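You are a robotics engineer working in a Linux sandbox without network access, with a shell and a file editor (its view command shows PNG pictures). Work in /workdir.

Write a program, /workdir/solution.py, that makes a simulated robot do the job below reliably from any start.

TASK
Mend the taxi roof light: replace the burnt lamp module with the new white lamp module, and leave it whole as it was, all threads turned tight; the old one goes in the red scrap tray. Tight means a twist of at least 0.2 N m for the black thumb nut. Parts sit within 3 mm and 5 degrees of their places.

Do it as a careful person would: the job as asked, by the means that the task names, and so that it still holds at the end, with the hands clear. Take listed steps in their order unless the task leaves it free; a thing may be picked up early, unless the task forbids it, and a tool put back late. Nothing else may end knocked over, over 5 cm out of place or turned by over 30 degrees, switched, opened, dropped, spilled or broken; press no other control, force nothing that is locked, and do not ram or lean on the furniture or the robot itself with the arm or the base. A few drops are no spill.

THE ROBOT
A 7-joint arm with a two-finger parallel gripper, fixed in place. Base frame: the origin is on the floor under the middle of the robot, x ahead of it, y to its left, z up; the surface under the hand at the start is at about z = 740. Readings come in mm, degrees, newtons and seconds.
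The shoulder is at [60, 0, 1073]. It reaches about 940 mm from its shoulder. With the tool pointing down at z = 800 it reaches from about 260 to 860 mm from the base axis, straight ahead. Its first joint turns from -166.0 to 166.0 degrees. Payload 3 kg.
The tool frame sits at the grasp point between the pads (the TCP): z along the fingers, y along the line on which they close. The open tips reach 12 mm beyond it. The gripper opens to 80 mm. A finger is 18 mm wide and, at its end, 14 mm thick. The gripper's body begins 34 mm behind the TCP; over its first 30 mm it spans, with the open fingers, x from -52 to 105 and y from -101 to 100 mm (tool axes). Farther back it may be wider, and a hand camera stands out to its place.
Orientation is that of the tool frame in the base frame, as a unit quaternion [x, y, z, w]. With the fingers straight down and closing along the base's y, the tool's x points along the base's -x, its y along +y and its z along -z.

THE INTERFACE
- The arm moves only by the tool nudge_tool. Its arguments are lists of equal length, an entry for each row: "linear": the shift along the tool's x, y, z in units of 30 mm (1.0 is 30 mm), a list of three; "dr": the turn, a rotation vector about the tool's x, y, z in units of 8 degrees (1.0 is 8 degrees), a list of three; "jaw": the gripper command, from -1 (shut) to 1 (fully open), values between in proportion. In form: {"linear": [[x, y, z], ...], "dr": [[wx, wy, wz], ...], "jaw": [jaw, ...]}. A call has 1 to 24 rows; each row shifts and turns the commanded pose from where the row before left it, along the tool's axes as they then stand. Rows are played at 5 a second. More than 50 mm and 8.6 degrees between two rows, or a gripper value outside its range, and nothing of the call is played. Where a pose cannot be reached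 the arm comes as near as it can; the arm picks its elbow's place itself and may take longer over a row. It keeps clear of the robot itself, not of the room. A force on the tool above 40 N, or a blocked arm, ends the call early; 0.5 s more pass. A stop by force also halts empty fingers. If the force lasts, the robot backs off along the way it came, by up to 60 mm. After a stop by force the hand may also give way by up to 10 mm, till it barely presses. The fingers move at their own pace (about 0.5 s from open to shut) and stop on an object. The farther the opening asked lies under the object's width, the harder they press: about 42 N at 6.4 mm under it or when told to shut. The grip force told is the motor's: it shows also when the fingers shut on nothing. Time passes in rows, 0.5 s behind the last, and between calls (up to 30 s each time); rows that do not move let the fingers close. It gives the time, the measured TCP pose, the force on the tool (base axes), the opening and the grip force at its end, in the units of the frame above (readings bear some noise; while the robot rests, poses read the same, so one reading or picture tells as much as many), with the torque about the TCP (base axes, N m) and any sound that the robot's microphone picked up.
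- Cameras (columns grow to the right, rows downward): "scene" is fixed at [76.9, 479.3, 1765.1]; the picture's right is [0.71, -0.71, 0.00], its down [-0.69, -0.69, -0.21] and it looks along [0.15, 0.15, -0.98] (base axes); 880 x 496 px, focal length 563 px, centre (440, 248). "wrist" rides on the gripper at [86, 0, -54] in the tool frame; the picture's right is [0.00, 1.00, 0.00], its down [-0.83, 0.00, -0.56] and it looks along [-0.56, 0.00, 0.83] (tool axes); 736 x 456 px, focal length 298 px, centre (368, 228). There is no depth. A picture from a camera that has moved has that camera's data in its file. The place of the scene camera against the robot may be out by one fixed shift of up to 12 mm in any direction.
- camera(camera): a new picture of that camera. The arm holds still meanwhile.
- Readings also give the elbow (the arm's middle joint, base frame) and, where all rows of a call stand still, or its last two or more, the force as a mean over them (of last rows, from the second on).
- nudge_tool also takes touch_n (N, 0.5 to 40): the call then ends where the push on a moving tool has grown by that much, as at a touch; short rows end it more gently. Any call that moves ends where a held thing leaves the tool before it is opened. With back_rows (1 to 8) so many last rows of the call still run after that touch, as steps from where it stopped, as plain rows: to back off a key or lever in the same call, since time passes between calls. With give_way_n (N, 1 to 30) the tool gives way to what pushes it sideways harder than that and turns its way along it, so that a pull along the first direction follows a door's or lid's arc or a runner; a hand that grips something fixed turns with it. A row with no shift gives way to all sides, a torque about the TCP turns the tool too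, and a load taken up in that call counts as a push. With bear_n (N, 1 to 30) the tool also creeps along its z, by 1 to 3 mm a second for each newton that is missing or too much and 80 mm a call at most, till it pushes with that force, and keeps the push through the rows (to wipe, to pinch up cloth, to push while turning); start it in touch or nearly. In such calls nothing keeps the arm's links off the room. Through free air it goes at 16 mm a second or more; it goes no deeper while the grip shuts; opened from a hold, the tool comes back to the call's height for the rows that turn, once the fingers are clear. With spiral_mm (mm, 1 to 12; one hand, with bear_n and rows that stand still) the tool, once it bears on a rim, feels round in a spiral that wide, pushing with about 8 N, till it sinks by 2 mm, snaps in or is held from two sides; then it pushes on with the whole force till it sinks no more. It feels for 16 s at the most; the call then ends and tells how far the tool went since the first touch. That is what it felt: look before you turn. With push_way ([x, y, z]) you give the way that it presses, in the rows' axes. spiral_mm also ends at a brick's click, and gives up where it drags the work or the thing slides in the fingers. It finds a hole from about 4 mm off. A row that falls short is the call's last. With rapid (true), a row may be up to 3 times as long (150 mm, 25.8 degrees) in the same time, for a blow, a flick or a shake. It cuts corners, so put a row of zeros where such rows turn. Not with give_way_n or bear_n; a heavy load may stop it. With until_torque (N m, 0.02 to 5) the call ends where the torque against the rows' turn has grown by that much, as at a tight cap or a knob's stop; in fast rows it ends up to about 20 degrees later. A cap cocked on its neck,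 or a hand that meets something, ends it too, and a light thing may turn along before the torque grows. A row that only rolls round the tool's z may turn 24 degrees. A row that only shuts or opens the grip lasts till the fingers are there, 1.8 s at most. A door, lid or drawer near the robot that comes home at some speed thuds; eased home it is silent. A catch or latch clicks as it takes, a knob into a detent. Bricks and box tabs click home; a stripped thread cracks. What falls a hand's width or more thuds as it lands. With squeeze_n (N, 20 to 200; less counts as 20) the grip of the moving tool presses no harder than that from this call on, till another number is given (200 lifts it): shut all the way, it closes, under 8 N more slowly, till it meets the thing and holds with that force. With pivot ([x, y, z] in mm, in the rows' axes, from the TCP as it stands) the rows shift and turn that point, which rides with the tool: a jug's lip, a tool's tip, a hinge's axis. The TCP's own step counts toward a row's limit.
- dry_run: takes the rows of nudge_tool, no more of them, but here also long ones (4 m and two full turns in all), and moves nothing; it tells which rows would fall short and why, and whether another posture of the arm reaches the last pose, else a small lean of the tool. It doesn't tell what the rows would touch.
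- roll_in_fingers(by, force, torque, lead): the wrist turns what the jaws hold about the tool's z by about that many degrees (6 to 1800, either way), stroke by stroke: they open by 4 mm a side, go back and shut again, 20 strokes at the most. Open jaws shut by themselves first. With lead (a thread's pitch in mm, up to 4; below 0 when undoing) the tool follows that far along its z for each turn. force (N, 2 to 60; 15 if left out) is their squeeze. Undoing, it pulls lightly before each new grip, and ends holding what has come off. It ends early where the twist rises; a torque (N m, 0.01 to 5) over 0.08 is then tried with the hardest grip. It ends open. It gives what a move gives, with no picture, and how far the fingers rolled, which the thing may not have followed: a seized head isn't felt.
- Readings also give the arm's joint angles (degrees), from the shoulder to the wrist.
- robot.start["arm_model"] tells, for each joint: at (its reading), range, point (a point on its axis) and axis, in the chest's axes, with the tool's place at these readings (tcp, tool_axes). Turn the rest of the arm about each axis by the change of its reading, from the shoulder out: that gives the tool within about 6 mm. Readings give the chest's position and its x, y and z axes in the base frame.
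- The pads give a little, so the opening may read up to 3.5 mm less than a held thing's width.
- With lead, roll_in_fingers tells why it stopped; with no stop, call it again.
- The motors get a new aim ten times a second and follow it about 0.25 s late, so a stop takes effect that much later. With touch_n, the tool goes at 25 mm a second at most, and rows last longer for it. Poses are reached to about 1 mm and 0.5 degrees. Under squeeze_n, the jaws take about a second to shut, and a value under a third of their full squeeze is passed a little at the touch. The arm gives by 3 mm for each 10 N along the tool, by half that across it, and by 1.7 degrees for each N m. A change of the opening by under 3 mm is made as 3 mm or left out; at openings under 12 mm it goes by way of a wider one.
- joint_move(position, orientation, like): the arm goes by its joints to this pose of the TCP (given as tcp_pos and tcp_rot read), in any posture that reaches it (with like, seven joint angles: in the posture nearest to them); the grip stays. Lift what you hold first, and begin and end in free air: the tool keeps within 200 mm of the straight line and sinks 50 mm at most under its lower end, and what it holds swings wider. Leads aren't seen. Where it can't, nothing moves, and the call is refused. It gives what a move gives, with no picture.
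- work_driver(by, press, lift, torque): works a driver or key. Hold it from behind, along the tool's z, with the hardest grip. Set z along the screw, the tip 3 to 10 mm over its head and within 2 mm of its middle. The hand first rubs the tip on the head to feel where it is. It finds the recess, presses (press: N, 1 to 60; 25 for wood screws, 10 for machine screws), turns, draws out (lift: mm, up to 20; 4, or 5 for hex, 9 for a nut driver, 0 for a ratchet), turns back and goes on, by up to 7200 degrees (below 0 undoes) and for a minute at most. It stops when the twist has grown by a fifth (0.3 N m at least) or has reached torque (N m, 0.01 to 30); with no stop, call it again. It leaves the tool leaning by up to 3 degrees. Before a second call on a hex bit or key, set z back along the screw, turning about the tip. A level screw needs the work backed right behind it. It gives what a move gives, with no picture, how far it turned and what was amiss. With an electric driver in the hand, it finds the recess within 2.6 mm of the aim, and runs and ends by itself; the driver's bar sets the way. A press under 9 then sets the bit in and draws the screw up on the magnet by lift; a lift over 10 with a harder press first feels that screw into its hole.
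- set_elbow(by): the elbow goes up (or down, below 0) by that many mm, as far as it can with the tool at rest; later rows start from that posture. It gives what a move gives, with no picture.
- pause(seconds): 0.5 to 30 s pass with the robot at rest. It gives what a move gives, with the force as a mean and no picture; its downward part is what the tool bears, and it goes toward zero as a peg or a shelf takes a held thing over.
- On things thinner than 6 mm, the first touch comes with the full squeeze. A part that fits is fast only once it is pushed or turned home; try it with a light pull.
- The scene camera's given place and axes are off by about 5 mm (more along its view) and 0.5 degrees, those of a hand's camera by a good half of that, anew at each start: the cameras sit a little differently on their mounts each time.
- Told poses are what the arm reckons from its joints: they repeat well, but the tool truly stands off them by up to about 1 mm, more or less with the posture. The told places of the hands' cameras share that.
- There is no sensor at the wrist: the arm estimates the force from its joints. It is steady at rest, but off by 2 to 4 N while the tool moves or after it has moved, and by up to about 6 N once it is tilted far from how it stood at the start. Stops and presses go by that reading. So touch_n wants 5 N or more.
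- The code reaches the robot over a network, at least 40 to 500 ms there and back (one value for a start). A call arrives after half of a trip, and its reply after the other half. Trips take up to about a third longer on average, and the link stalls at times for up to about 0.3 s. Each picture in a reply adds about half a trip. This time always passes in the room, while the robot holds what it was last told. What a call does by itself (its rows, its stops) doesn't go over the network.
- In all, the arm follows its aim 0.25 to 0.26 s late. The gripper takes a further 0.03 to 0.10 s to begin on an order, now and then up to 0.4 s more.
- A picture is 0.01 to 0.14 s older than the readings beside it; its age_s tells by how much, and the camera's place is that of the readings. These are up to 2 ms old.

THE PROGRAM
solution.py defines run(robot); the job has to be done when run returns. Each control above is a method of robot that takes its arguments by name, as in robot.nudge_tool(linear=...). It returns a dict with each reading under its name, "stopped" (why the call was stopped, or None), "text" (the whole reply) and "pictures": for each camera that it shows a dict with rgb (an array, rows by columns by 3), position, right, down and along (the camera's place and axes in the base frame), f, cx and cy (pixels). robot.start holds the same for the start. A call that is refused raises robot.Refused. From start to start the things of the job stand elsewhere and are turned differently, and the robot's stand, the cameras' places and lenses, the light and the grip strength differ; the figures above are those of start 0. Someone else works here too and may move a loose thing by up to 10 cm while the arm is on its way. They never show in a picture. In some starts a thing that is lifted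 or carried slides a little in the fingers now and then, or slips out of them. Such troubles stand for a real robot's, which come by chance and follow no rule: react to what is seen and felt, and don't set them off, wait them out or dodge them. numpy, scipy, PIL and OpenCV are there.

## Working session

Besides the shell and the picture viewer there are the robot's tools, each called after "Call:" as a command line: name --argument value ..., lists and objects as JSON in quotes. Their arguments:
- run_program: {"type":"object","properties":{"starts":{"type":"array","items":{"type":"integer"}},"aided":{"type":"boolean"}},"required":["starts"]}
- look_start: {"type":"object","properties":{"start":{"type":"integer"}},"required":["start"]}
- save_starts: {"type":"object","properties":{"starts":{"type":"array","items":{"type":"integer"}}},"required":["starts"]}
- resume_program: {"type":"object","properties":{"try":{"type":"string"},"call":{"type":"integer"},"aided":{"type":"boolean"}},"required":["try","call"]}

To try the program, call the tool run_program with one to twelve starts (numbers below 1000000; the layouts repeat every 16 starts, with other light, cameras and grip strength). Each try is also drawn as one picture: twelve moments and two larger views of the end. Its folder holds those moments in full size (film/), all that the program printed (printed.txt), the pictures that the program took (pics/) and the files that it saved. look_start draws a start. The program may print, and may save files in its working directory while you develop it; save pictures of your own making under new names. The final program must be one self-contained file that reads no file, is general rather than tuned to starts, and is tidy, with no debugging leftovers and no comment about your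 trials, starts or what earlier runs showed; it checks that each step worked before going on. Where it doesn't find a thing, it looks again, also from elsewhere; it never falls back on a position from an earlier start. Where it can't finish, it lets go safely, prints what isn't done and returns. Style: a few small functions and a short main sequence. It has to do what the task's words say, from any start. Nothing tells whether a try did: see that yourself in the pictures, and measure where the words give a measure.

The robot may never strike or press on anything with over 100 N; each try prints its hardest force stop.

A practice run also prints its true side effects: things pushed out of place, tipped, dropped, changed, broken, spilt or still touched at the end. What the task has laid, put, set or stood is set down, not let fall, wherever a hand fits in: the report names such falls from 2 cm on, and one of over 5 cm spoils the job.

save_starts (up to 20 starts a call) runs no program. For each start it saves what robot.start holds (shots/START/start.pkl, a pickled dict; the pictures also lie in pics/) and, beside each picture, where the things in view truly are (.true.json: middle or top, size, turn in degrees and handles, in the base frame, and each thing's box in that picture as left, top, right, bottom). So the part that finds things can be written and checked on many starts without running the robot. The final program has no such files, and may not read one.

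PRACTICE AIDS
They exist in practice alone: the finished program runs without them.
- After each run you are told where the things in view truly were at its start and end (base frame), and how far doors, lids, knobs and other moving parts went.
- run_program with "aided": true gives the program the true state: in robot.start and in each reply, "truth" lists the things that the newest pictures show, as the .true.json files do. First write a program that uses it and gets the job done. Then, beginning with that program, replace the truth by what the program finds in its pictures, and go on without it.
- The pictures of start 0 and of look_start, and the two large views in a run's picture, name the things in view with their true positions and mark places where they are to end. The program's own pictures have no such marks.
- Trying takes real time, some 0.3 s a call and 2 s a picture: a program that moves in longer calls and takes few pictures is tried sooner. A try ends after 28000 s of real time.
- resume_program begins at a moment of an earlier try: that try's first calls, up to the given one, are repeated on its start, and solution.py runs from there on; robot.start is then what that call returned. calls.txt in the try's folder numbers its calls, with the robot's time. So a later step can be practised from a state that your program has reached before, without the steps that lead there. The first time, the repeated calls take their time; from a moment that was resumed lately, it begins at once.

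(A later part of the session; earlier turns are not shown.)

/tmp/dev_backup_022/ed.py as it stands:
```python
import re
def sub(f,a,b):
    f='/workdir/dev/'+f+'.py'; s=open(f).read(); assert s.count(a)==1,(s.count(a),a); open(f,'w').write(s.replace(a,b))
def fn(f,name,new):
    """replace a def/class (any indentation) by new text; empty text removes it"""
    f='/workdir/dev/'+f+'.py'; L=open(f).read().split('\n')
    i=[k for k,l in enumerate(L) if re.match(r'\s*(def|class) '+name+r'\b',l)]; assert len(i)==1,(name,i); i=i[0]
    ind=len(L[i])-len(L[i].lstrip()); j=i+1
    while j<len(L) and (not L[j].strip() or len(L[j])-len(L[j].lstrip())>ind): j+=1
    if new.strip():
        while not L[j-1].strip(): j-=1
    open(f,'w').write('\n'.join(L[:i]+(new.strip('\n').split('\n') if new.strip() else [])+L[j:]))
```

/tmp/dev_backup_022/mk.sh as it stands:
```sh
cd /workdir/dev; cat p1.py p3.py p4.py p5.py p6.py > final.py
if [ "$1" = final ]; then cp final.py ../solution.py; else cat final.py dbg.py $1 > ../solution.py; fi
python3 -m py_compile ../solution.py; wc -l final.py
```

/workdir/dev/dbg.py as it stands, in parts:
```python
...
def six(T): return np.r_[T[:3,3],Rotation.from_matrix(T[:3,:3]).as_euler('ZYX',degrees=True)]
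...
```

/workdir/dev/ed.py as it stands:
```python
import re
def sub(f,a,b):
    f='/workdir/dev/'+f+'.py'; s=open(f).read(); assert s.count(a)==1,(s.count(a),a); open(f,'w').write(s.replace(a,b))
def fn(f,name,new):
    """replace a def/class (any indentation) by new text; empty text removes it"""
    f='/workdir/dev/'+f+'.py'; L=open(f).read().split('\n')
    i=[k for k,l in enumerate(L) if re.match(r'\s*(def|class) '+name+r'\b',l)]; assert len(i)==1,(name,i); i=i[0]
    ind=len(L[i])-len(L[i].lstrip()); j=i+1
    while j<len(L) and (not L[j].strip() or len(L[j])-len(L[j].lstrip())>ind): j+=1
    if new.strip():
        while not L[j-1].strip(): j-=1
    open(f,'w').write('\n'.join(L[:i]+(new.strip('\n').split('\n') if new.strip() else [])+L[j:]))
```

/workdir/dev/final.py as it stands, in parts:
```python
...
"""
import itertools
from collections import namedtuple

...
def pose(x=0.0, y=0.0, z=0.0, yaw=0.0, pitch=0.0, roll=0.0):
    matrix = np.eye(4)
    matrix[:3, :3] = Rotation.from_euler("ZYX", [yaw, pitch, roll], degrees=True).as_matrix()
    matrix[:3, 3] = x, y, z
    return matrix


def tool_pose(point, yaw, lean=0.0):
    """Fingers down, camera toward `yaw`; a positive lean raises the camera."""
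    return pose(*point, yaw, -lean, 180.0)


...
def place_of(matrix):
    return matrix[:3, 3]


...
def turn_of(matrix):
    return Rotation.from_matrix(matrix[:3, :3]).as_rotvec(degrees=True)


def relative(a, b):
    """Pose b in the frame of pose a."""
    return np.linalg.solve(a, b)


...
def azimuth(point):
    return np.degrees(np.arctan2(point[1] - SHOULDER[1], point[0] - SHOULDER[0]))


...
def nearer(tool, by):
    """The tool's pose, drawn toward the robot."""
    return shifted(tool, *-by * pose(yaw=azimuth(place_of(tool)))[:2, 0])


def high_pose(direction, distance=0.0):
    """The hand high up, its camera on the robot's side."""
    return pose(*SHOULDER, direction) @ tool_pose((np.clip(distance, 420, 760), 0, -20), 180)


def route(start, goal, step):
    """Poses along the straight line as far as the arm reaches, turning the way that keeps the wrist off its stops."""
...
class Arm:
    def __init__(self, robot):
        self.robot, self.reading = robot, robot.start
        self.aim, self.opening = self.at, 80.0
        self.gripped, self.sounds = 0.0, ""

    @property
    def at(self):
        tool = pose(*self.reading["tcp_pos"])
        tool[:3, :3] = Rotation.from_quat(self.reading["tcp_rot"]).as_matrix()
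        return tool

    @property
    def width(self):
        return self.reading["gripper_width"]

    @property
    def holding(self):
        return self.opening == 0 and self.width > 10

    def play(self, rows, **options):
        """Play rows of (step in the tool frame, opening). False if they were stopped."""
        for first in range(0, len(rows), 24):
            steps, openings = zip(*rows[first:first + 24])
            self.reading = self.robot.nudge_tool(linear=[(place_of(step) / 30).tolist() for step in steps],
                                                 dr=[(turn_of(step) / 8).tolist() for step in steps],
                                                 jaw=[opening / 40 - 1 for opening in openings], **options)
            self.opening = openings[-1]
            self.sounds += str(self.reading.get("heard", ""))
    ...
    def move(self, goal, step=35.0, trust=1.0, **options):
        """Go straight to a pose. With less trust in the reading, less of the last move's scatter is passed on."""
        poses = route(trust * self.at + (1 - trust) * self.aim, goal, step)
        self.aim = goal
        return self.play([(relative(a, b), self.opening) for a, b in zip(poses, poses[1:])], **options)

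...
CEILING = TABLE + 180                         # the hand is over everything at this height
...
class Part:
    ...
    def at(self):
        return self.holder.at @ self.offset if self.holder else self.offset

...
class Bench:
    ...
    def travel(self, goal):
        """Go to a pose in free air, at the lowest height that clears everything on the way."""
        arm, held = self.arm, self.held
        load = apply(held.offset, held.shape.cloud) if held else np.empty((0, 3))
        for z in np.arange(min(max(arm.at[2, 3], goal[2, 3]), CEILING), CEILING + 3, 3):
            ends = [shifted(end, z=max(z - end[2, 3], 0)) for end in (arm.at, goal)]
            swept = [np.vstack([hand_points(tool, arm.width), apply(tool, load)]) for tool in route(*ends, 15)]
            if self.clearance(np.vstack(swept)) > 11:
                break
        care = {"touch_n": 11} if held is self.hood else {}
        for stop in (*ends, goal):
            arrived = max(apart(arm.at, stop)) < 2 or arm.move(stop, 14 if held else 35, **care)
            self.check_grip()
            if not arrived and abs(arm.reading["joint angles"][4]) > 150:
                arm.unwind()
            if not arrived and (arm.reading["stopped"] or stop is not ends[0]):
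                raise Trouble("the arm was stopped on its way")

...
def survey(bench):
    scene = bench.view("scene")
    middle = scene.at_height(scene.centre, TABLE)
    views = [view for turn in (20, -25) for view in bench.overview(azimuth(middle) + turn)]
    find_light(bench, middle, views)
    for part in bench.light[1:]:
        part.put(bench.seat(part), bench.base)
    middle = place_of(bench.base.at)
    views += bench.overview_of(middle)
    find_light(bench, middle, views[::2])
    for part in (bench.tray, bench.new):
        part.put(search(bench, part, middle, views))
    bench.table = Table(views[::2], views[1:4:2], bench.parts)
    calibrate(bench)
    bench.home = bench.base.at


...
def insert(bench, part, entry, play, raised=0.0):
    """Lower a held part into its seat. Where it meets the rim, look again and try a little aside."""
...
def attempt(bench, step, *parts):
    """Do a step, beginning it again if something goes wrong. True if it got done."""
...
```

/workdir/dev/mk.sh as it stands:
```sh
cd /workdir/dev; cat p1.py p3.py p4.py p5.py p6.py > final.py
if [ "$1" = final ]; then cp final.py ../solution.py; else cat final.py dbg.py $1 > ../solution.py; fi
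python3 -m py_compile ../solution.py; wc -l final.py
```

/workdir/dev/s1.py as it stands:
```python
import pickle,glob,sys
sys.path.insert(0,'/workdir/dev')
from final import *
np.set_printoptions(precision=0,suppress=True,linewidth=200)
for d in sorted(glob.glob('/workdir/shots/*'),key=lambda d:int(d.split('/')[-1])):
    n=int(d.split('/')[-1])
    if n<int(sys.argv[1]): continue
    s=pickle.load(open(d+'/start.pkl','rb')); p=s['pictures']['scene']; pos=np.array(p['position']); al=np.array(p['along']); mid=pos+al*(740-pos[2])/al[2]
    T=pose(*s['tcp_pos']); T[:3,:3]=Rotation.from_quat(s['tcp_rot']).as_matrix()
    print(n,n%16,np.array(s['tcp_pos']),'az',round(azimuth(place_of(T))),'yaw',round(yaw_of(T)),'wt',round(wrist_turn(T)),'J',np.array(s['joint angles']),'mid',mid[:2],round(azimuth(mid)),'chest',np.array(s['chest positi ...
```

```bash
cd /workdir; python3 dev/s1.py 200 | sed 's/chest.*//' | awk '{for(i=1;i<=NF;i++) if($i=="az") print $(i+1), $0}' | sort -n | cut -d' ' -f2- | sed -n '1,9p;42,60p'
```

```text
287 15 [ 396. -205. 1060.] az -31 yaw 180 wt -14 J [-12. -28. -18. 147. -10.  60. -23.] mid [712. 140.] 12 
335 15 [ 485.   -5. 1019.] az -1 yaw -180 wt -44 J [  0. -17.  -1. 146.  -0.  52.  -1.] mid [733. 182.] 15 
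239 15 [ 502.   69. 1109.] az 9 yaw 180 wt -54 J [  8. -19.   1. 133.   0.  66.   9.] mid [685. 151.] 14 
200 8 [ 469.  122. 1052.] az 17 yaw 180 wt -62 J [ 16. -20.   1. 142.   0.  57.  16.] mid [372. 584.] 62 
205 13 [ 512.  182. 1030.] az 22 yaw 180 wt -67 J [ 22.  -8.   0. 134.   0.  54.  22.] mid [353. 688.] 67 
255 15 [ 375.  148. 1085.] az 25 yaw -180 wt -70 J [ 25. -37.   0. 151.   0.  66.  25.] mid [788.  50.] 4 
210 2 [ 433.  219. 1061.] az 30 yaw -180 wt -75 J [ 29. -19.   2. 141.   1.  58.  30.] mid [416. 530.] 56 
303 15 [ 429.  226. 1083.] az 31 yaw 180 wt -76 J [ 30. -20.   1. 138.   1.  62.  31.] mid [708. 125.] 11 
304 0 [ 417.  249. 1044.] az 35 yaw -180 wt -80 J [ 33. -18.   2. 142.   1.  56.  34.] mid [311. 629.] 68 
203 11 [ 104.  421. 1010.] az 84 yaw 180 wt -129 J [ 74. -17.  10. 147.   4.  50.  81.] mid [286. 529.] 67 
208 0 [ 118.  527. 1074.] az 84 yaw 180 wt -129 J [ 82.  -3.   2. 122.   0.  61.  84.] mid [296. 691.] 71 
236 12 [ 103.  422. 1025.] az 84 yaw 180 wt -129 J [ 73. -18.  11. 145.   4.  53.  81.] mid [251. 686.] 74 
206 14 [  72.  552. 1104.] az 89 yaw -180 wt -134 J [ 87.  -1.   2. 114.   0.  66.  89.] mid [408. 678.] 63 
215 7 [  62.  519. 1103.] az 90 yaw 180 wt -135 J [ 70.  -7.  19. 121.   2.  65.  88.] mid [309. 649.] 69 
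201 9 [  49.  532. 1064.] az 91 yaw 180 wt -136 J [ 82.  -2.   9. 122.   0.  60.  91.] mid [478. 445.] 47 
272 0 [  43.  436. 1036.] az 92 yaw -180 wt -137 J [ 59. -20.  32. 142.  12.  56.  82.] mid [302. 686.] 71 
266 10 [  -2.  551. 1024.] az 96 yaw 180 wt -141 J [ 96.   4.   0. 121.   0.  55.  96.] mid [353. 664.] 66 
202 10 [ -26.  499. 1047.] az 100 yaw 180 wt -145 J [ 26. -17.  70. 128.  19.  59.  86.] mid [316. 718.] 70 
363 11 [ -31.  472. 1011.] az 101 yaw -180 wt -146 J [ 39. -14.  60. 136.  16.  52.  89.] mid [247. 526.] 70 
235 11 [ -25.  410. 1031.] az 102 yaw 180 wt -147 J [ 62. -25.  39. 145.  19.  56.  87.] mid [211. 538.] 74 
250 10 [ -34.  396. 1055.] az 103 yaw 180 wt -148 J [ 71. -27.  30. 145.  15.  60.  91.] mid [322. 691.] 69 
267 11 [ -57.  414. 1014.] az 106 yaw 180 wt -151 J [ 67. -20.  38. 145.  16.  52.  94.] mid [283. 494.] 66 
242 2 [ -68.  405. 1005.] az 108 yaw 180 wt -153 J [ 74. -19.  33. 146.  14.  50.  97.] mid [241. 657.] 75 
252 12 [ -96.  420. 1021.] az 110 yaw 180 wt -155 J [ 80. -16.  30. 141.  10.  53. 103.] mid [274. 625.] 71 
258 2 [-123.  479. 1078.] az 111 yaw 180 wt -156 J [ 60.  -9.  49. 124.   8.  62. 105.] mid [229. 672.] 76 
220 12 [-126.  468. 1016.] az 112 yaw -180 wt -157 J [ 83.  -4.  28. 132.   2.  52. 110.] mid [266. 610.] 71 
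332 12 [-166.  456. 1085.] az 116 yaw 180 wt -161 J [110.  -7.   7. 125.   1.  62. 116.] mid [292. 562.] 68 
274 2 [-177.  371. 1020.] az 123 yaw 180 wt -168 J [ 52. -38.  66. 140.  39.  63.  93.] mid [262. 636.] 72 
```

```bash
cd /workdir/dev; cat > /tmp/e2.py <<'E'
import sys; sys.path.insert(0,'/workdir/dev')
from ed import *
fn('p4','unwind','''    @property
    def twist(self):
        """How far the upper arm or the forearm is rolled out of the usual posture."""
        return max(abs(self.reading["joint angles"][k]) for k in (2, 4))

    def unwind(self, direction):
        """Go by the joints to the usual posture, high over the table, if there is a way."""
        for distance in (420, 500, 580):
            tool = high_pose(direction, distance)
            with contextlib.suppress(self.robot.Refused):
                self.reading = self.robot.joint_move(position=place_of(tool).tolist(),
                                                     orientation=Rotation.from_matrix(tool[:3, :3]).as_quat().tolist(),
                                                     like=[float(direction), -20, 0, 140, 0, 58, 0])
                return
''')
sub('p1','import itertools\n','import contextlib\nimport itertools\n')
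sub('p5','''            if not arrived and abs(arm.reading["joint angles"][4]) > 150:
                arm.unwind()
''','''            if not arrived and arm.twist > (20 if arm.at[2, 3] > CEILING else 150):
                arm.unwind(azimuth(place_of(goal)))
''')
sub('p5','''    views = [view for turn in (20, -25)''','''    if bench.arm.twist > 20:
        bench.arm.unwind(azimuth(middle))
    views = [view for turn in (20, -25)''')
E
python3 /tmp/e2.py; cat > x7.py <<'E'
def _run(robot):
    b=Bench(robot); a=b.arm; J=lambda s:print(s,np.round(a.reading['joint angles']),six(a.at).round()[:4],a.reading['clock'])
    u=Arm.unwind
    def uw(self,d): u(self,d); J('unwound')
    Arm.unwind=uw
    print(attempt(b,survey)); J('end')
E
sh mk.sh x7.py
```

```text
1533 final.py
```

Call:
run_program --starts '[108,274,202,363,258,255,287,332,235]' --aided true

```text
start 108: the program ran to its end; ended at 32 s after 78 calls; force stops 0; side effects: none; picture: runs/032_start108/film.png
truly, at the start (base frame, mm): roof light base middle [223.0, 670.0, 756.0], turned -18.0 degrees; yellow taxi hood middle [223.0, 670.0, 789.0], turned -18.0 degrees; white lamp module middle [63.0, 840.0, 747.0], turned 148.0 degrees; black thumb nut middle [92.0, 712.0, 767.0], turned -18.0 degrees; black thumb nut middle [354.0, 627.0, 767.0], turned -18.0 degrees; red scrap tray top [410.0, 442.0, 744.0], turned -53.0 degrees
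truly, at the end (base frame, mm): roof light base middle [223.0, 670.0, 756.0], turned -18.0 degrees; yellow taxi hood middle [223.0, 670.0, 789.0], turned -18.0 degrees; white lamp module middle [63.0, 840.0, 747.0], turned 148.0 degrees; black thumb nut middle [92.0, 712.0, 767.0], turned -18.0 degrees; black thumb nut middle [354.0, 627.0, 767.0], turned -18.0 degrees; red scrap tray top [410.0, 442.0, 744.0], turned -53.0 degrees
unwound [ 56. -48.  50. 139.  36.  79.  87.] [-128.  351. 1109. -180.] 0.0
unwound [ 26. -73.  58. 138.  55.  97.  32.] [ -62.  372. 1091. -152.] 3.0
survey: the arm was stopped on its way
unwound [ 14. -85.  53. 132.  59. 113.  26.] [ -62.  373. 1131. -152.] 6.4
unwound [ 14. -85.  53. 132.  59. 113.  26.] [ -62.  373. 1131. -152.] 8.0
survey: the arm was stopped on its way
unwound [ -0. -94.  44. 126.  63. 129.  18.] [ -62.  372. 1171. -152.] 11.1
unwound [ -0. -94.  44. 126.  63. 129.  17.] [ -59.  373. 1169. -151.] 12.7
survey: the arm was stopped on its way
unwound [ -7. -93.  39. 119.  62. 135.  15.] [ -60.  374. 1209. -151.] 15.6
unwound [ -7. -93.  40. 120.  62. 134.  14.] [ -58.  374. 1207. -151.] 17.1
survey: the arm was stopped on its way
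unwound [ -7. -93.  39. 120.  62. 134.  14.] [ -58.  374. 1208. -151.] 19.3
unwound [ -7. -93.  39. 120.  62. 134.  14.] [ -58.  374. 1208. -151.] 20.8
survey: the arm was stopped on its way
unwound [ -7. -93.  39. 120.  62. 134.  14.] [ -58.  374. 1208. -151.] 22.9
unwound [ -7. -93.  39. 120.  62. 134.  14.] [ -58.  374. 1208. -151.] 24.5
survey: the arm was stopped on its way
unwound [ -7. -93.  39. 120.  62. 134.  14.] [ -58.  374. 1208. -151.] 26.6
unwound [ -7. -93.  39. 120.  62. 134.  14.] [ -58.  374. 1208. -151.] 28.1
survey: the arm was stopped on its way
unwound [ -7. -93.  39. 120.  62. 134.  14.] [ -58.  374. 1208. -151.] 30.3
unwound [ -7. -93.  39. 120.  62. 134.  14.] [ -58.  374. 1208. -151.] 31.8
survey: the arm was stopped on its way
False
end [ -7. -93.  39. 120.  62. 134.  14.] [ -58.  374. 1208. -151.] 31.8

start 274: the program ran to its end; ended at 31 s after 78 calls; force stops 0; side effects: none; picture: runs/032_start274/film.png
truly, at the start (base frame, mm): roof light base middle [168.0, 688.0, 756.0], turned 9.0 degrees; yellow taxi hood middle [168.0, 688.0, 789.0], turned 9.0 degrees; white lamp module middle [79.0, 823.0, 747.0], turned 55.0 degrees; black thumb nut middle [32.0, 666.0, 767.0], turned 9.0 degrees; black thumb nut middle [304.0, 710.0, 767.0], turned 9.0 degrees; red scrap tray top [455.0, 541.0, 744.0], turned 170.0 degrees
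truly, at the end (base frame, mm): roof light base middle [168.0, 688.0, 756.0], turned 9.0 degrees; yellow taxi hood middle [168.0, 688.0, 789.0], turned 9.0 degrees; white lamp module middle [79.0, 823.0, 747.0], turned 55.0 degrees; black thumb nut middle [32.0, 666.0, 767.0], turned 9.0 degrees; black thumb nut middle [304.0, 710.0, 767.0], turned 9.0 degrees; red scrap tray top [455.0, 541.0, 744.0], turned 170.0 degrees
unwound [ 52. -38.  66. 140.  39.  63.  93.] [-177.  371. 1020.  180.] 0.0
unwound [ 16. -88.  65. 139.  69. 105.   4.] [ -57.  397. 1038. -130.] 4.1
survey: the arm was stopped on its way
unwound [ 16. -88.  65. 139.  69. 105.   4.] [ -58.  397. 1038. -130.] 6.3
unwound [ 16. -88.  65. 139.  69. 105.   4.] [ -58.  397. 1038. -130.] 7.8
survey: the arm was stopped on its way
unwound [ 16. -88.  65. 139.  69. 105.   4.] [ -58.  397. 1038. -130.] 10.0
unwound [ 16. -88.  65. 139.  69. 105.   4.] [ -58.  397. 1038. -130.] 11.5
survey: the arm was stopped on its way
unwound [ 16. -88.  65. 139.  69. 105.   4.] [ -58.  397. 1038. -130.] 13.6
unwound [ 16. -88.  65. 139.  69. 105.   4.] [ -58.  397. 1038. -130.] 15.2
survey: the arm was stopped on its way
unwound [ 16. -88.  65. 139.  69. 105.   4.] [ -58.  397. 1038. -130.] 17.4
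unwound [ 16. -88.  65. 139.  69. 105.   4.] [ -58.  397. 1038. -130.] 18.9
survey: the arm was stopped on its way
unwound [ 16. -88.  65. 139.  69. 105.   4.] [ -58.  397. 1038. -130.] 21.1
unwound [ 16. -88.  65. 139.  69. 105.   4.] [ -58.  397. 1038. -130.] 22.6
survey: the arm was stopped on its way
unwound [ 16. -88.  65. 139.  69. 105.   4.] [ -58.  397. 1038. -130.] 24.8
unwound [ 16. -88.  65. 139.  69. 105.   4.] [ -58.  397. 1038. -130.] 26.4
survey: the arm was stopped on its way
unwound [ 16. -88.  65. 139.  69. 105.   4.] [ -58.  397. 1038. -130.] 28.6
unwound [ 16. -88.  65. 139.  69. 105.   4.] [ -58.  397. 1038. -130.] 30.1
survey: the arm was stopped on its way
False
end [ 16. -88.  65. 139.  69. 105.   4.] [ -58.  397. 1038. -130.] 30.1

start 202: the program ran to its end; ended at 34 s after 27 calls; force stops 0; side effects: none; picture: runs/032_start202/film.png
truly, at the start (base frame, mm): roof light base middle [235.0, 703.0, 756.0], turned -50.0 degrees; yellow taxi hood middle [235.0, 703.0, 789.0], turned -50.0 degrees; white lamp module middle [64.0, 659.0, 747.0], turned -114.0 degrees; black thumb nut middle [146.0, 809.0, 767.0], turned -50.0 degrees; black thumb nut middle [324.0, 598.0, 767.0], turned -50.0 degrees; red scrap tray top [520.0, 602.0, 744.0], turned -76.0 degrees
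truly, at the end (base frame, mm): roof light base middle [235.0, 703.0, 756.0], turned -50.0 degrees; yellow taxi hood middle [235.0, 703.0, 789.0], turned -50.0 degrees; white lamp module middle [64.0, 659.0, 747.0], turned -114.0 degrees; black thumb nut middle [146.0, 809.0, 767.0], turned -50.0 degrees; black thumb nut middle [324.0, 598.0, 767.0], turned -50.0 degrees; red scrap tray top [520.0, 602.0, 744.0], turned -76.0 degrees; red scrap tray middle [520.0, 602.0, 757.0], turned -76.0 degrees; roof light leaflet middle [585.0, 849.0, 873.0], turned -50.0 degrees; red arrow face middle [613.0, 323.0, 758.0], turned 45.0 degrees
unwound [ 68. -21.   2. 144.   1.  57.  -0.] [ 201.  395. 1053. -110.] 3.1
True
end [ 54.  34.  16.  99. -12.  48. -54.] [311. 620. 890. -51.] 33.5

start 363: the program ran to its end; ended at 42 s after 27 calls; force stops 0; side effects: none; picture: runs/032_start363/film.png
truly, at the start (base frame, mm): roof light base middle [104.0, 574.0, 756.0], turned -50.0 degrees; yellow taxi hood middle [104.0, 574.0, 789.0], turned -50.0 degrees; white lamp module middle [242.0, 559.0, 747.0], turned -18.0 degrees; black thumb nut middle [15.0, 679.0, 767.0], turned -50.0 degrees; black thumb nut middle [193.0, 469.0, 767.0], turned -50.0 degrees; red scrap tray top [405.0, 461.0, 744.0], turned 19.0 degrees
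truly, at the end (base frame, mm): roof light base middle [104.0, 574.0, 756.0], turned -50.0 degrees; yellow taxi hood middle [104.0, 574.0, 789.0], turned -50.0 degrees; white lamp module middle [242.0, 559.0, 747.0], turned -18.0 degrees; black thumb nut middle [15.0, 679.0, 767.0], turned -50.0 degrees; black thumb nut middle [193.0, 469.0, 767.0], turned -50.0 degrees; red scrap tray top [405.0, 461.0, 744.0], turned 19.0 degrees; red scrap tray middle [405.0, 461.0, 757.0], turned 19.0 degrees; roof light leaflet middle [462.0, 766.0, 873.0], turned -32.0 degrees
unwound [ 68. -21.   2. 144.   1.  58.  -1.] [ 201.  396. 1053. -110.] 3.7
True
end [ 59.  10.  18. 136.  -5.  34. -50.] [174. 492. 890. -50.] 41.4

start 258: the program ran to its end; ended at 34 s after 27 calls; force stops 0; side effects: none; picture: runs/032_start258/film.png
truly, at the start (base frame, mm): roof light base middle [168.0, 688.0, 756.0], turned 9.0 degrees; yellow taxi hood middle [168.0, 688.0, 789.0], turned 9.0 degrees; white lamp module middle [79.0, 823.0, 747.0], turned 55.0 degrees; black thumb nut middle [31.0, 666.0, 767.0], turned 9.0 degrees; black thumb nut middle [304.0, 710.0, 767.0], turned 9.0 degrees; red scrap tray top [455.0, 541.0, 744.0], turned 170.0 degrees
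truly, at the end (base frame, mm): roof light base middle [168.0, 688.0, 756.0], turned 9.0 degrees; yellow taxi hood middle [168.0, 688.0, 789.0], turned 9.0 degrees; white lamp module middle [79.0, 823.0, 747.0], turned 55.0 degrees; black thumb nut middle [31.0, 666.0, 767.0], turned 9.0 degrees; black thumb nut middle [304.0, 710.0, 767.0], turned 9.0 degrees; red scrap tray top [455.0, 541.0, 744.0], turned 170.0 degrees; roof light leaflet middle [515.0, 844.0, 873.0], turned -46.0 degrees; red scrap tray middle [455.0, 541.0, 757.0], turned 170.0 degrees
unwound [ 73. -21.   2. 144.   1.  57.  -1.] [ 163.  408. 1053. -104.] 3.6
True
end [  54.   48.   26.   77.  -22.   60. -105.] [270. 705. 890.   9.] 33.6

start 255: the program ran to its end; ended at 25 s after 24 calls; force stops 0; side effects: none; picture: runs/032_start255/film.png
truly, at the start (base frame, mm): roof light base middle [682.0, 231.0, 756.0], turned -94.0 degrees; yellow taxi hood middle [682.0, 231.0, 789.0], turned -94.0 degrees; white lamp module middle [768.0, 206.0, 747.0], turned 73.0 degrees; black thumb nut middle [691.0, 369.0, 767.0], turned -94.0 degrees; black thumb nut middle [673.0, 93.0, 767.0], turned -94.0 degrees; red scrap tray top [685.0, -89.0, 744.0], turned -91.0 degrees
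truly, at the end (base frame, mm): roof light base middle [682.0, 231.0, 756.0], turned -94.0 degrees; yellow taxi hood middle [682.0, 231.0, 789.0], turned -94.0 degrees; white lamp module middle [768.0, 206.0, 747.0], turned 73.0 degrees; black thumb nut middle [691.0, 369.0, 767.0], turned -94.0 degrees; black thumb nut middle [673.0, 93.0, 767.0], turned -94.0 degrees; red scrap tray middle [685.0, -89.0, 757.0], turned -91.0 degrees; roof light leaflet middle [977.0, 252.0, 873.0], turned -93.0 degrees; red arrow face middle [712.0, -305.0, 758.0], turned 0.0 degrees
True
end [  2.  27.  10. 110.  -6.  44. -72.] [677. 124. 890. -93.] 25.4

start 287: the program ran to its end; ended at 33 s after 25 calls; force stops 0; side effects: none; picture: runs/032_start287/film.png
truly, at the start (base frame, mm): roof light base middle [682.0, 231.0, 756.0], turned -94.0 degrees; yellow taxi hood middle [682.0, 231.0, 789.0], turned -94.0 degrees; white lamp module middle [768.0, 206.0, 747.0], turned 73.0 degrees; black thumb nut middle [691.0, 369.0, 767.0], turned -94.0 degrees; black thumb nut middle [673.0, 93.0, 767.0], turned -94.0 degrees; red scrap tray top [685.0, -89.0, 744.0], turned -91.0 degrees; red scrap tray middle [685.0, -89.0, 757.0], turned -91.0 degrees
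truly, at the end (base frame, mm): roof light base middle [682.0, 231.0, 756.0], turned -94.0 degrees; yellow taxi hood middle [682.0, 231.0, 789.0], turned -94.0 degrees; white lamp module middle [768.0, 206.0, 747.0], turned 73.0 degrees; black thumb nut middle [691.0, 369.0, 767.0], turned -94.0 degrees; black thumb nut middle [673.0, 93.0, 767.0], turned -94.0 degrees; red scrap tray top [685.0, -89.0, 744.0], turned -91.0 degrees; red scrap tray middle [685.0, -89.0, 757.0], turned -91.0 degrees; roof light leaflet middle [977.0, 252.0, 873.0], turned -93.0 degrees; red arrow face middle [712.0, -305.0, 758.0], turned 0.0 degrees
True
end [-10.  28.  23. 110. -15.  45. -66.] [674. 120. 889. -93.] 32.5

start 332: the program ran to its end; ended at 33 s after 25 calls; force stops 0; side effects: none; picture: runs/032_start332/film.png
truly, at the start (base frame, mm): roof light base middle [223.0, 669.0, 756.0], turned -18.0 degrees; yellow taxi hood middle [223.0, 669.0, 789.0], turned -18.0 degrees; white lamp module middle [63.0, 840.0, 747.0], turned 148.0 degrees; black thumb nut middle [92.0, 712.0, 767.0], turned -18.0 degrees; black thumb nut middle [354.0, 627.0, 767.0], turned -18.0 degrees; red scrap tray top [410.0, 442.0, 744.0], turned -53.0 degrees
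truly, at the end (base frame, mm): roof light base middle [223.0, 669.0, 756.0], turned -18.0 degrees; yellow taxi hood middle [223.0, 669.0, 789.0], turned -18.0 degrees; white lamp module middle [63.0, 840.0, 747.0], turned 148.0 degrees; black thumb nut middle [92.0, 712.0, 767.0], turned -18.0 degrees; black thumb nut middle [354.0, 627.0, 767.0], turned -18.0 degrees; red scrap tray top [410.0, 442.0, 744.0], turned -53.0 degrees; red scrap tray middle [410.0, 442.0, 757.0], turned -53.0 degrees; roof light leaflet middle [457.0, 870.0, 873.0], turned -41.0 degrees; red arrow face middle [613.0, 323.0, 758.0], turned 45.0 degrees
True
end [ 71.  36.  -4.  94.   4.  50. -97.] [327. 632. 890. -18.] 33.0

start 235: the program ran to its end; ended at 33 s after 25 calls; force stops 0; side effects: none; picture: runs/032_start235/film.png
truly, at the start (base frame, mm): roof light base middle [104.0, 574.0, 756.0], turned -50.0 degrees; yellow taxi hood middle [104.0, 574.0, 789.0], turned -50.0 degrees; white lamp module middle [242.0, 559.0, 747.0], turned -18.0 degrees; black thumb nut middle [15.0, 679.0, 767.0], turned -50.0 degrees; black thumb nut middle [193.0, 469.0, 767.0], turned -50.0 degrees; red scrap tray top [405.0, 461.0, 744.0], turned 19.0 degrees
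truly, at the end (base frame, mm): roof light base middle [104.0, 574.0, 756.0], turned -50.0 degrees; yellow taxi hood middle [104.0, 574.0, 789.0], turned -50.0 degrees; white lamp module middle [242.0, 559.0, 747.0], turned -18.0 degrees; black thumb nut middle [15.0, 679.0, 767.0], turned -50.0 degrees; black thumb nut middle [193.0, 469.0, 767.0], turned -50.0 degrees; red scrap tray top [405.0, 461.0, 744.0], turned 19.0 degrees; red scrap tray middle [405.0, 461.0, 757.0], turned 19.0 degrees; roof light leaflet middle [462.0, 766.0, 873.0], turned -32.0 degrees
unwound [ 72. -21.   2. 144.   1.  57.  -1.] [ 174.  404. 1053. -106.] 3.1
True
end [ 61.  10.  16. 137.  -5.  33. -50.] [171. 491. 890. -50.] 32.9
```

```bash
cd /workdir/dev; cat > x7.py <<'E'
def _run(robot):
    b=Bench(robot); a=b.arm; J=lambda s:print(s,np.round(a.reading['joint angles']),six(a.at).round()[:4],a.reading['elbow'],'out of reach' in a.reading['text'])
    J('start'); az=azimuth(place_of(a.at))
    t=high_pose(70)
    try: robot.joint_move(position=place_of(t).tolist(),orientation=Rotation.from_matrix(t[:3, :3]).as_quat().tolist(),like=[70,-20,0,140,0,58,0])
    except robot.Refused as e: print(e)
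    a.reading=robot.set_elbow(by=150); J('elbow'); print(a.reading['text'][:300])
    a.move(nearer(a.at,-110)); J('out')
    a.unwind(70); J('unw')
    a.move(high_pose(87)); J('high')
E
sh mk.sh x7.py
```

```text
1533 final.py
```

Call:
run_program --starts '[108,274]' --aided true

```text
start 108: the program ran to its end; ended at 7 s after 7 calls; force stops 0; side effects: none; picture: runs/033_start108/film.png
truly, at the start (base frame, mm): roof light base middle [223.0, 670.0, 756.0], turned -18.0 degrees; yellow taxi hood middle [223.0, 670.0, 789.0], turned -18.0 degrees; white lamp module middle [63.0, 840.0, 747.0], turned 148.0 degrees; black thumb nut middle [92.0, 712.0, 767.0], turned -18.0 degrees; black thumb nut middle [354.0, 627.0, 767.0], turned -18.0 degrees; red scrap tray top [410.0, 442.0, 744.0], turned -53.0 degrees
truly, at the end (base frame, mm): roof light base middle [223.0, 670.0, 756.0], turned -18.0 degrees; yellow taxi hood middle [223.0, 670.0, 789.0], turned -18.0 degrees; white lamp module middle [63.0, 840.0, 747.0], turned 148.0 degrees; black thumb nut middle [92.0, 712.0, 767.0], turned -18.0 degrees; black thumb nut middle [354.0, 627.0, 767.0], turned -18.0 degrees; red scrap tray top [410.0, 442.0, 744.0], turned -53.0 degrees
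start [ 56. -48.  50. 139.  36.  79.  87.] [-128.  351. 1109. -180.] [-104.0, -127.9, 1324.9] False
it found no way there; nothing moved
elbow [ 58. -46.  49. 139.  34.  77.  89.] [-128.  351. 1109. -180.] [-92.3, -127.1, 1333.0] True
clock: 1.1
tcp_pos: [-128.4, 351.2, 1108.6]
tcp_rot: [-0.001, 1.0, 0.0, 0.0]
ft_force: [1.3, 1.4, 0.2]
wrist_torque: [-0.14, 0.19, 0.0]
gripper_width: 80.1
grip_force: 0.0
joint angles: [58.4, -45.6, 49.0, 138.9, 33.6, 77.4, 88.9]
elbow: [-92.3, -127.1, 1333.0]
out of reach, approached as far as the
out [ 23. -58.  70. 118.  53.  91.  79.] [-180.  448. 1109. -180.] [-203.9, -27.0, 1263.2] False
unw [ 23. -58.  70. 118.  53.  91.  79.] [-180.  448. 1109. -180.] [-203.9, -27.0, 1263.2] False
high [  1. -95.  59. 130.  73. 117.   0.] [ -37.  432. 1078. -132.] [-258.9, 66.9, 1089.0] True

start 274: the program ran to its end; ended at 6 s after 7 calls; force stops 0; side effects: none; picture: runs/033_start274/film.png
truly, at the start (base frame, mm): roof light base middle [168.0, 688.0, 756.0], turned 9.0 degrees; yellow taxi hood middle [168.0, 688.0, 789.0], turned 9.0 degrees; white lamp module middle [79.0, 823.0, 747.0], turned 55.0 degrees; black thumb nut middle [32.0, 666.0, 767.0], turned 9.0 degrees; black thumb nut middle [304.0, 710.0, 767.0], turned 9.0 degrees; red scrap tray top [455.0, 541.0, 744.0], turned 170.0 degrees
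truly, at the end (base frame, mm): roof light base middle [168.0, 688.0, 756.0], turned 9.0 degrees; yellow taxi hood middle [168.0, 688.0, 789.0], turned 9.0 degrees; white lamp module middle [79.0, 823.0, 747.0], turned 55.0 degrees; black thumb nut middle [32.0, 666.0, 767.0], turned 9.0 degrees; black thumb nut middle [304.0, 710.0, 767.0], turned 9.0 degrees; red scrap tray top [455.0, 541.0, 744.0], turned 170.0 degrees
start [ 52. -38.  66. 140.  39.  63.  93.] [-177.  371. 1020.  180.] [-102.1, -86.0, 1343.0] False
it found no way there; nothing moved
elbow [ 52. -38.  66. 140.  39.  63.  93.] [-177.  371. 1020.  180.] [-102.1, -86.0, 1343.0] True
clock: 1.0
tcp_pos: [-176.9, 370.6, 1019.8]
tcp_rot: [0.0, 1.0, 0.0, 0.0]
ft_force: [0.0, -0.1, 0.0]
wrist_torque: [0.01, 0.0, 0.01]
gripper_width: 80.0
grip_force: 0.0
joint angles: [52.1, -37.8, 66.2, 140.5, 38.9, 63.1, 92.9]
elbow: [-102.1, -86.0, 1343.0]
out of reach, approached as far as the ar
out [ 21. -50.  87. 118.  52.  75.  87.] [-236.  464. 1019. -180.] [-192.9, -9.9, 1278.9] False
unw [ 21. -50.  87. 118.  52.  75.  87.] [-236.  464. 1019. -180.] [-192.9, -9.9, 1278.9] False
high [  9. -88.  67. 132.  73. 106.   7.] [ -63.  439. 1038. -133.] [-262.1, 26.9, 1117.0] True
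```

```bash
cd /workdir/dev; cat > x7.py <<'E'
def _run(robot):
    b=Bench(robot); a=b.arm; az=azimuth(place_of(a.at))
    def dry(*goals):
        P=[a.at]
        for g in goals:
            r=route(P[-1],g,35); n=24//len(goals); P+=[r[int(round(k))] for k in np.linspace(0,len(r)-1,min(n,len(r)-1)+1)[1:]]
        S=[relative(p,q) for p,q in zip(P,P[1:])]
        o=robot.r.dry_run(linear=[(place_of(s)/30).tolist() for s in S],dr=[(turn_of(s)/8).tolist() for s in S],jaw=[1]*len(S))
        return len(S),o
    f=open('dry.txt','w')
    print(dry(high_pose(70)),file=f)
    for da in (0,25,-20):
      for r in (280,420,560,680):
        for z in (950,1100,1250,1400):
            via=tool_pose(place_of(pose(60,0,z,az+da)@pose(r)),az+da+120)
            n,o=dry(via,high_pose(70)); print(da,r,z,n,o['text'].replace('\n',' ')[:230],file=f)
    print(robot.set_elbow(by=150)['text'][-250:],file=f); f.close()
E
sh mk.sh x7.py
```

```text
1533 final.py
```

Call:
run_program --starts '[108,274]' --aided true

```text
start 108: the program ran to its end; ended at 8 s after 50 calls; force stops 0; side effects: none; picture: runs/034_start108/film.png
truly, at the start (base frame, mm): roof light base middle [223.0, 670.0, 756.0], turned -18.0 degrees; yellow taxi hood middle [223.0, 670.0, 789.0], turned -18.0 degrees; white lamp module middle [63.0, 840.0, 747.0], turned 148.0 degrees; black thumb nut middle [92.0, 712.0, 767.0], turned -18.0 degrees; black thumb nut middle [354.0, 627.0, 767.0], turned -18.0 degrees; red scrap tray top [410.0, 442.0, 744.0], turned -53.0 degrees
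truly, at the end (base frame, mm): roof light base middle [223.0, 670.0, 756.0], turned -18.0 degrees; yellow taxi hood middle [223.0, 670.0, 789.0], turned -18.0 degrees; white lamp module middle [63.0, 840.0, 747.0], turned 148.0 degrees; black thumb nut middle [92.0, 712.0, 767.0], turned -18.0 degrees; black thumb nut middle [354.0, 627.0, 767.0], turned -18.0 degrees; red scrap tray top [410.0, 442.0, 744.0], turned -53.0 degrees

start 274: the program ran to its end; ended at 8 s after 50 calls; force stops 0; side effects: none; picture: runs/034_start274/film.png
truly, at the start (base frame, mm): roof light base middle [168.0, 688.0, 756.0], turned 9.0 degrees; yellow taxi hood middle [168.0, 688.0, 789.0], turned 9.0 degrees; white lamp module middle [79.0, 823.0, 747.0], turned 55.0 degrees; black thumb nut middle [32.0, 666.0, 767.0], turned 9.0 degrees; black thumb nut middle [304.0, 710.0, 767.0], turned 9.0 degrees; red scrap tray top [455.0, 541.0, 744.0], turned 170.0 degrees
truly, at the end (base frame, mm): roof light base middle [168.0, 688.0, 756.0], turned 9.0 degrees; yellow taxi hood middle [168.0, 688.0, 789.0], turned 9.0 degrees; white lamp module middle [79.0, 823.0, 747.0], turned 55.0 degrees; black thumb nut middle [32.0, 666.0, 767.0], turned 9.0 degrees; black thumb nut middle [304.0, 710.0, 767.0], turned 9.0 degrees; red scrap tray top [455.0, 541.0, 744.0], turned 170.0 degrees
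```

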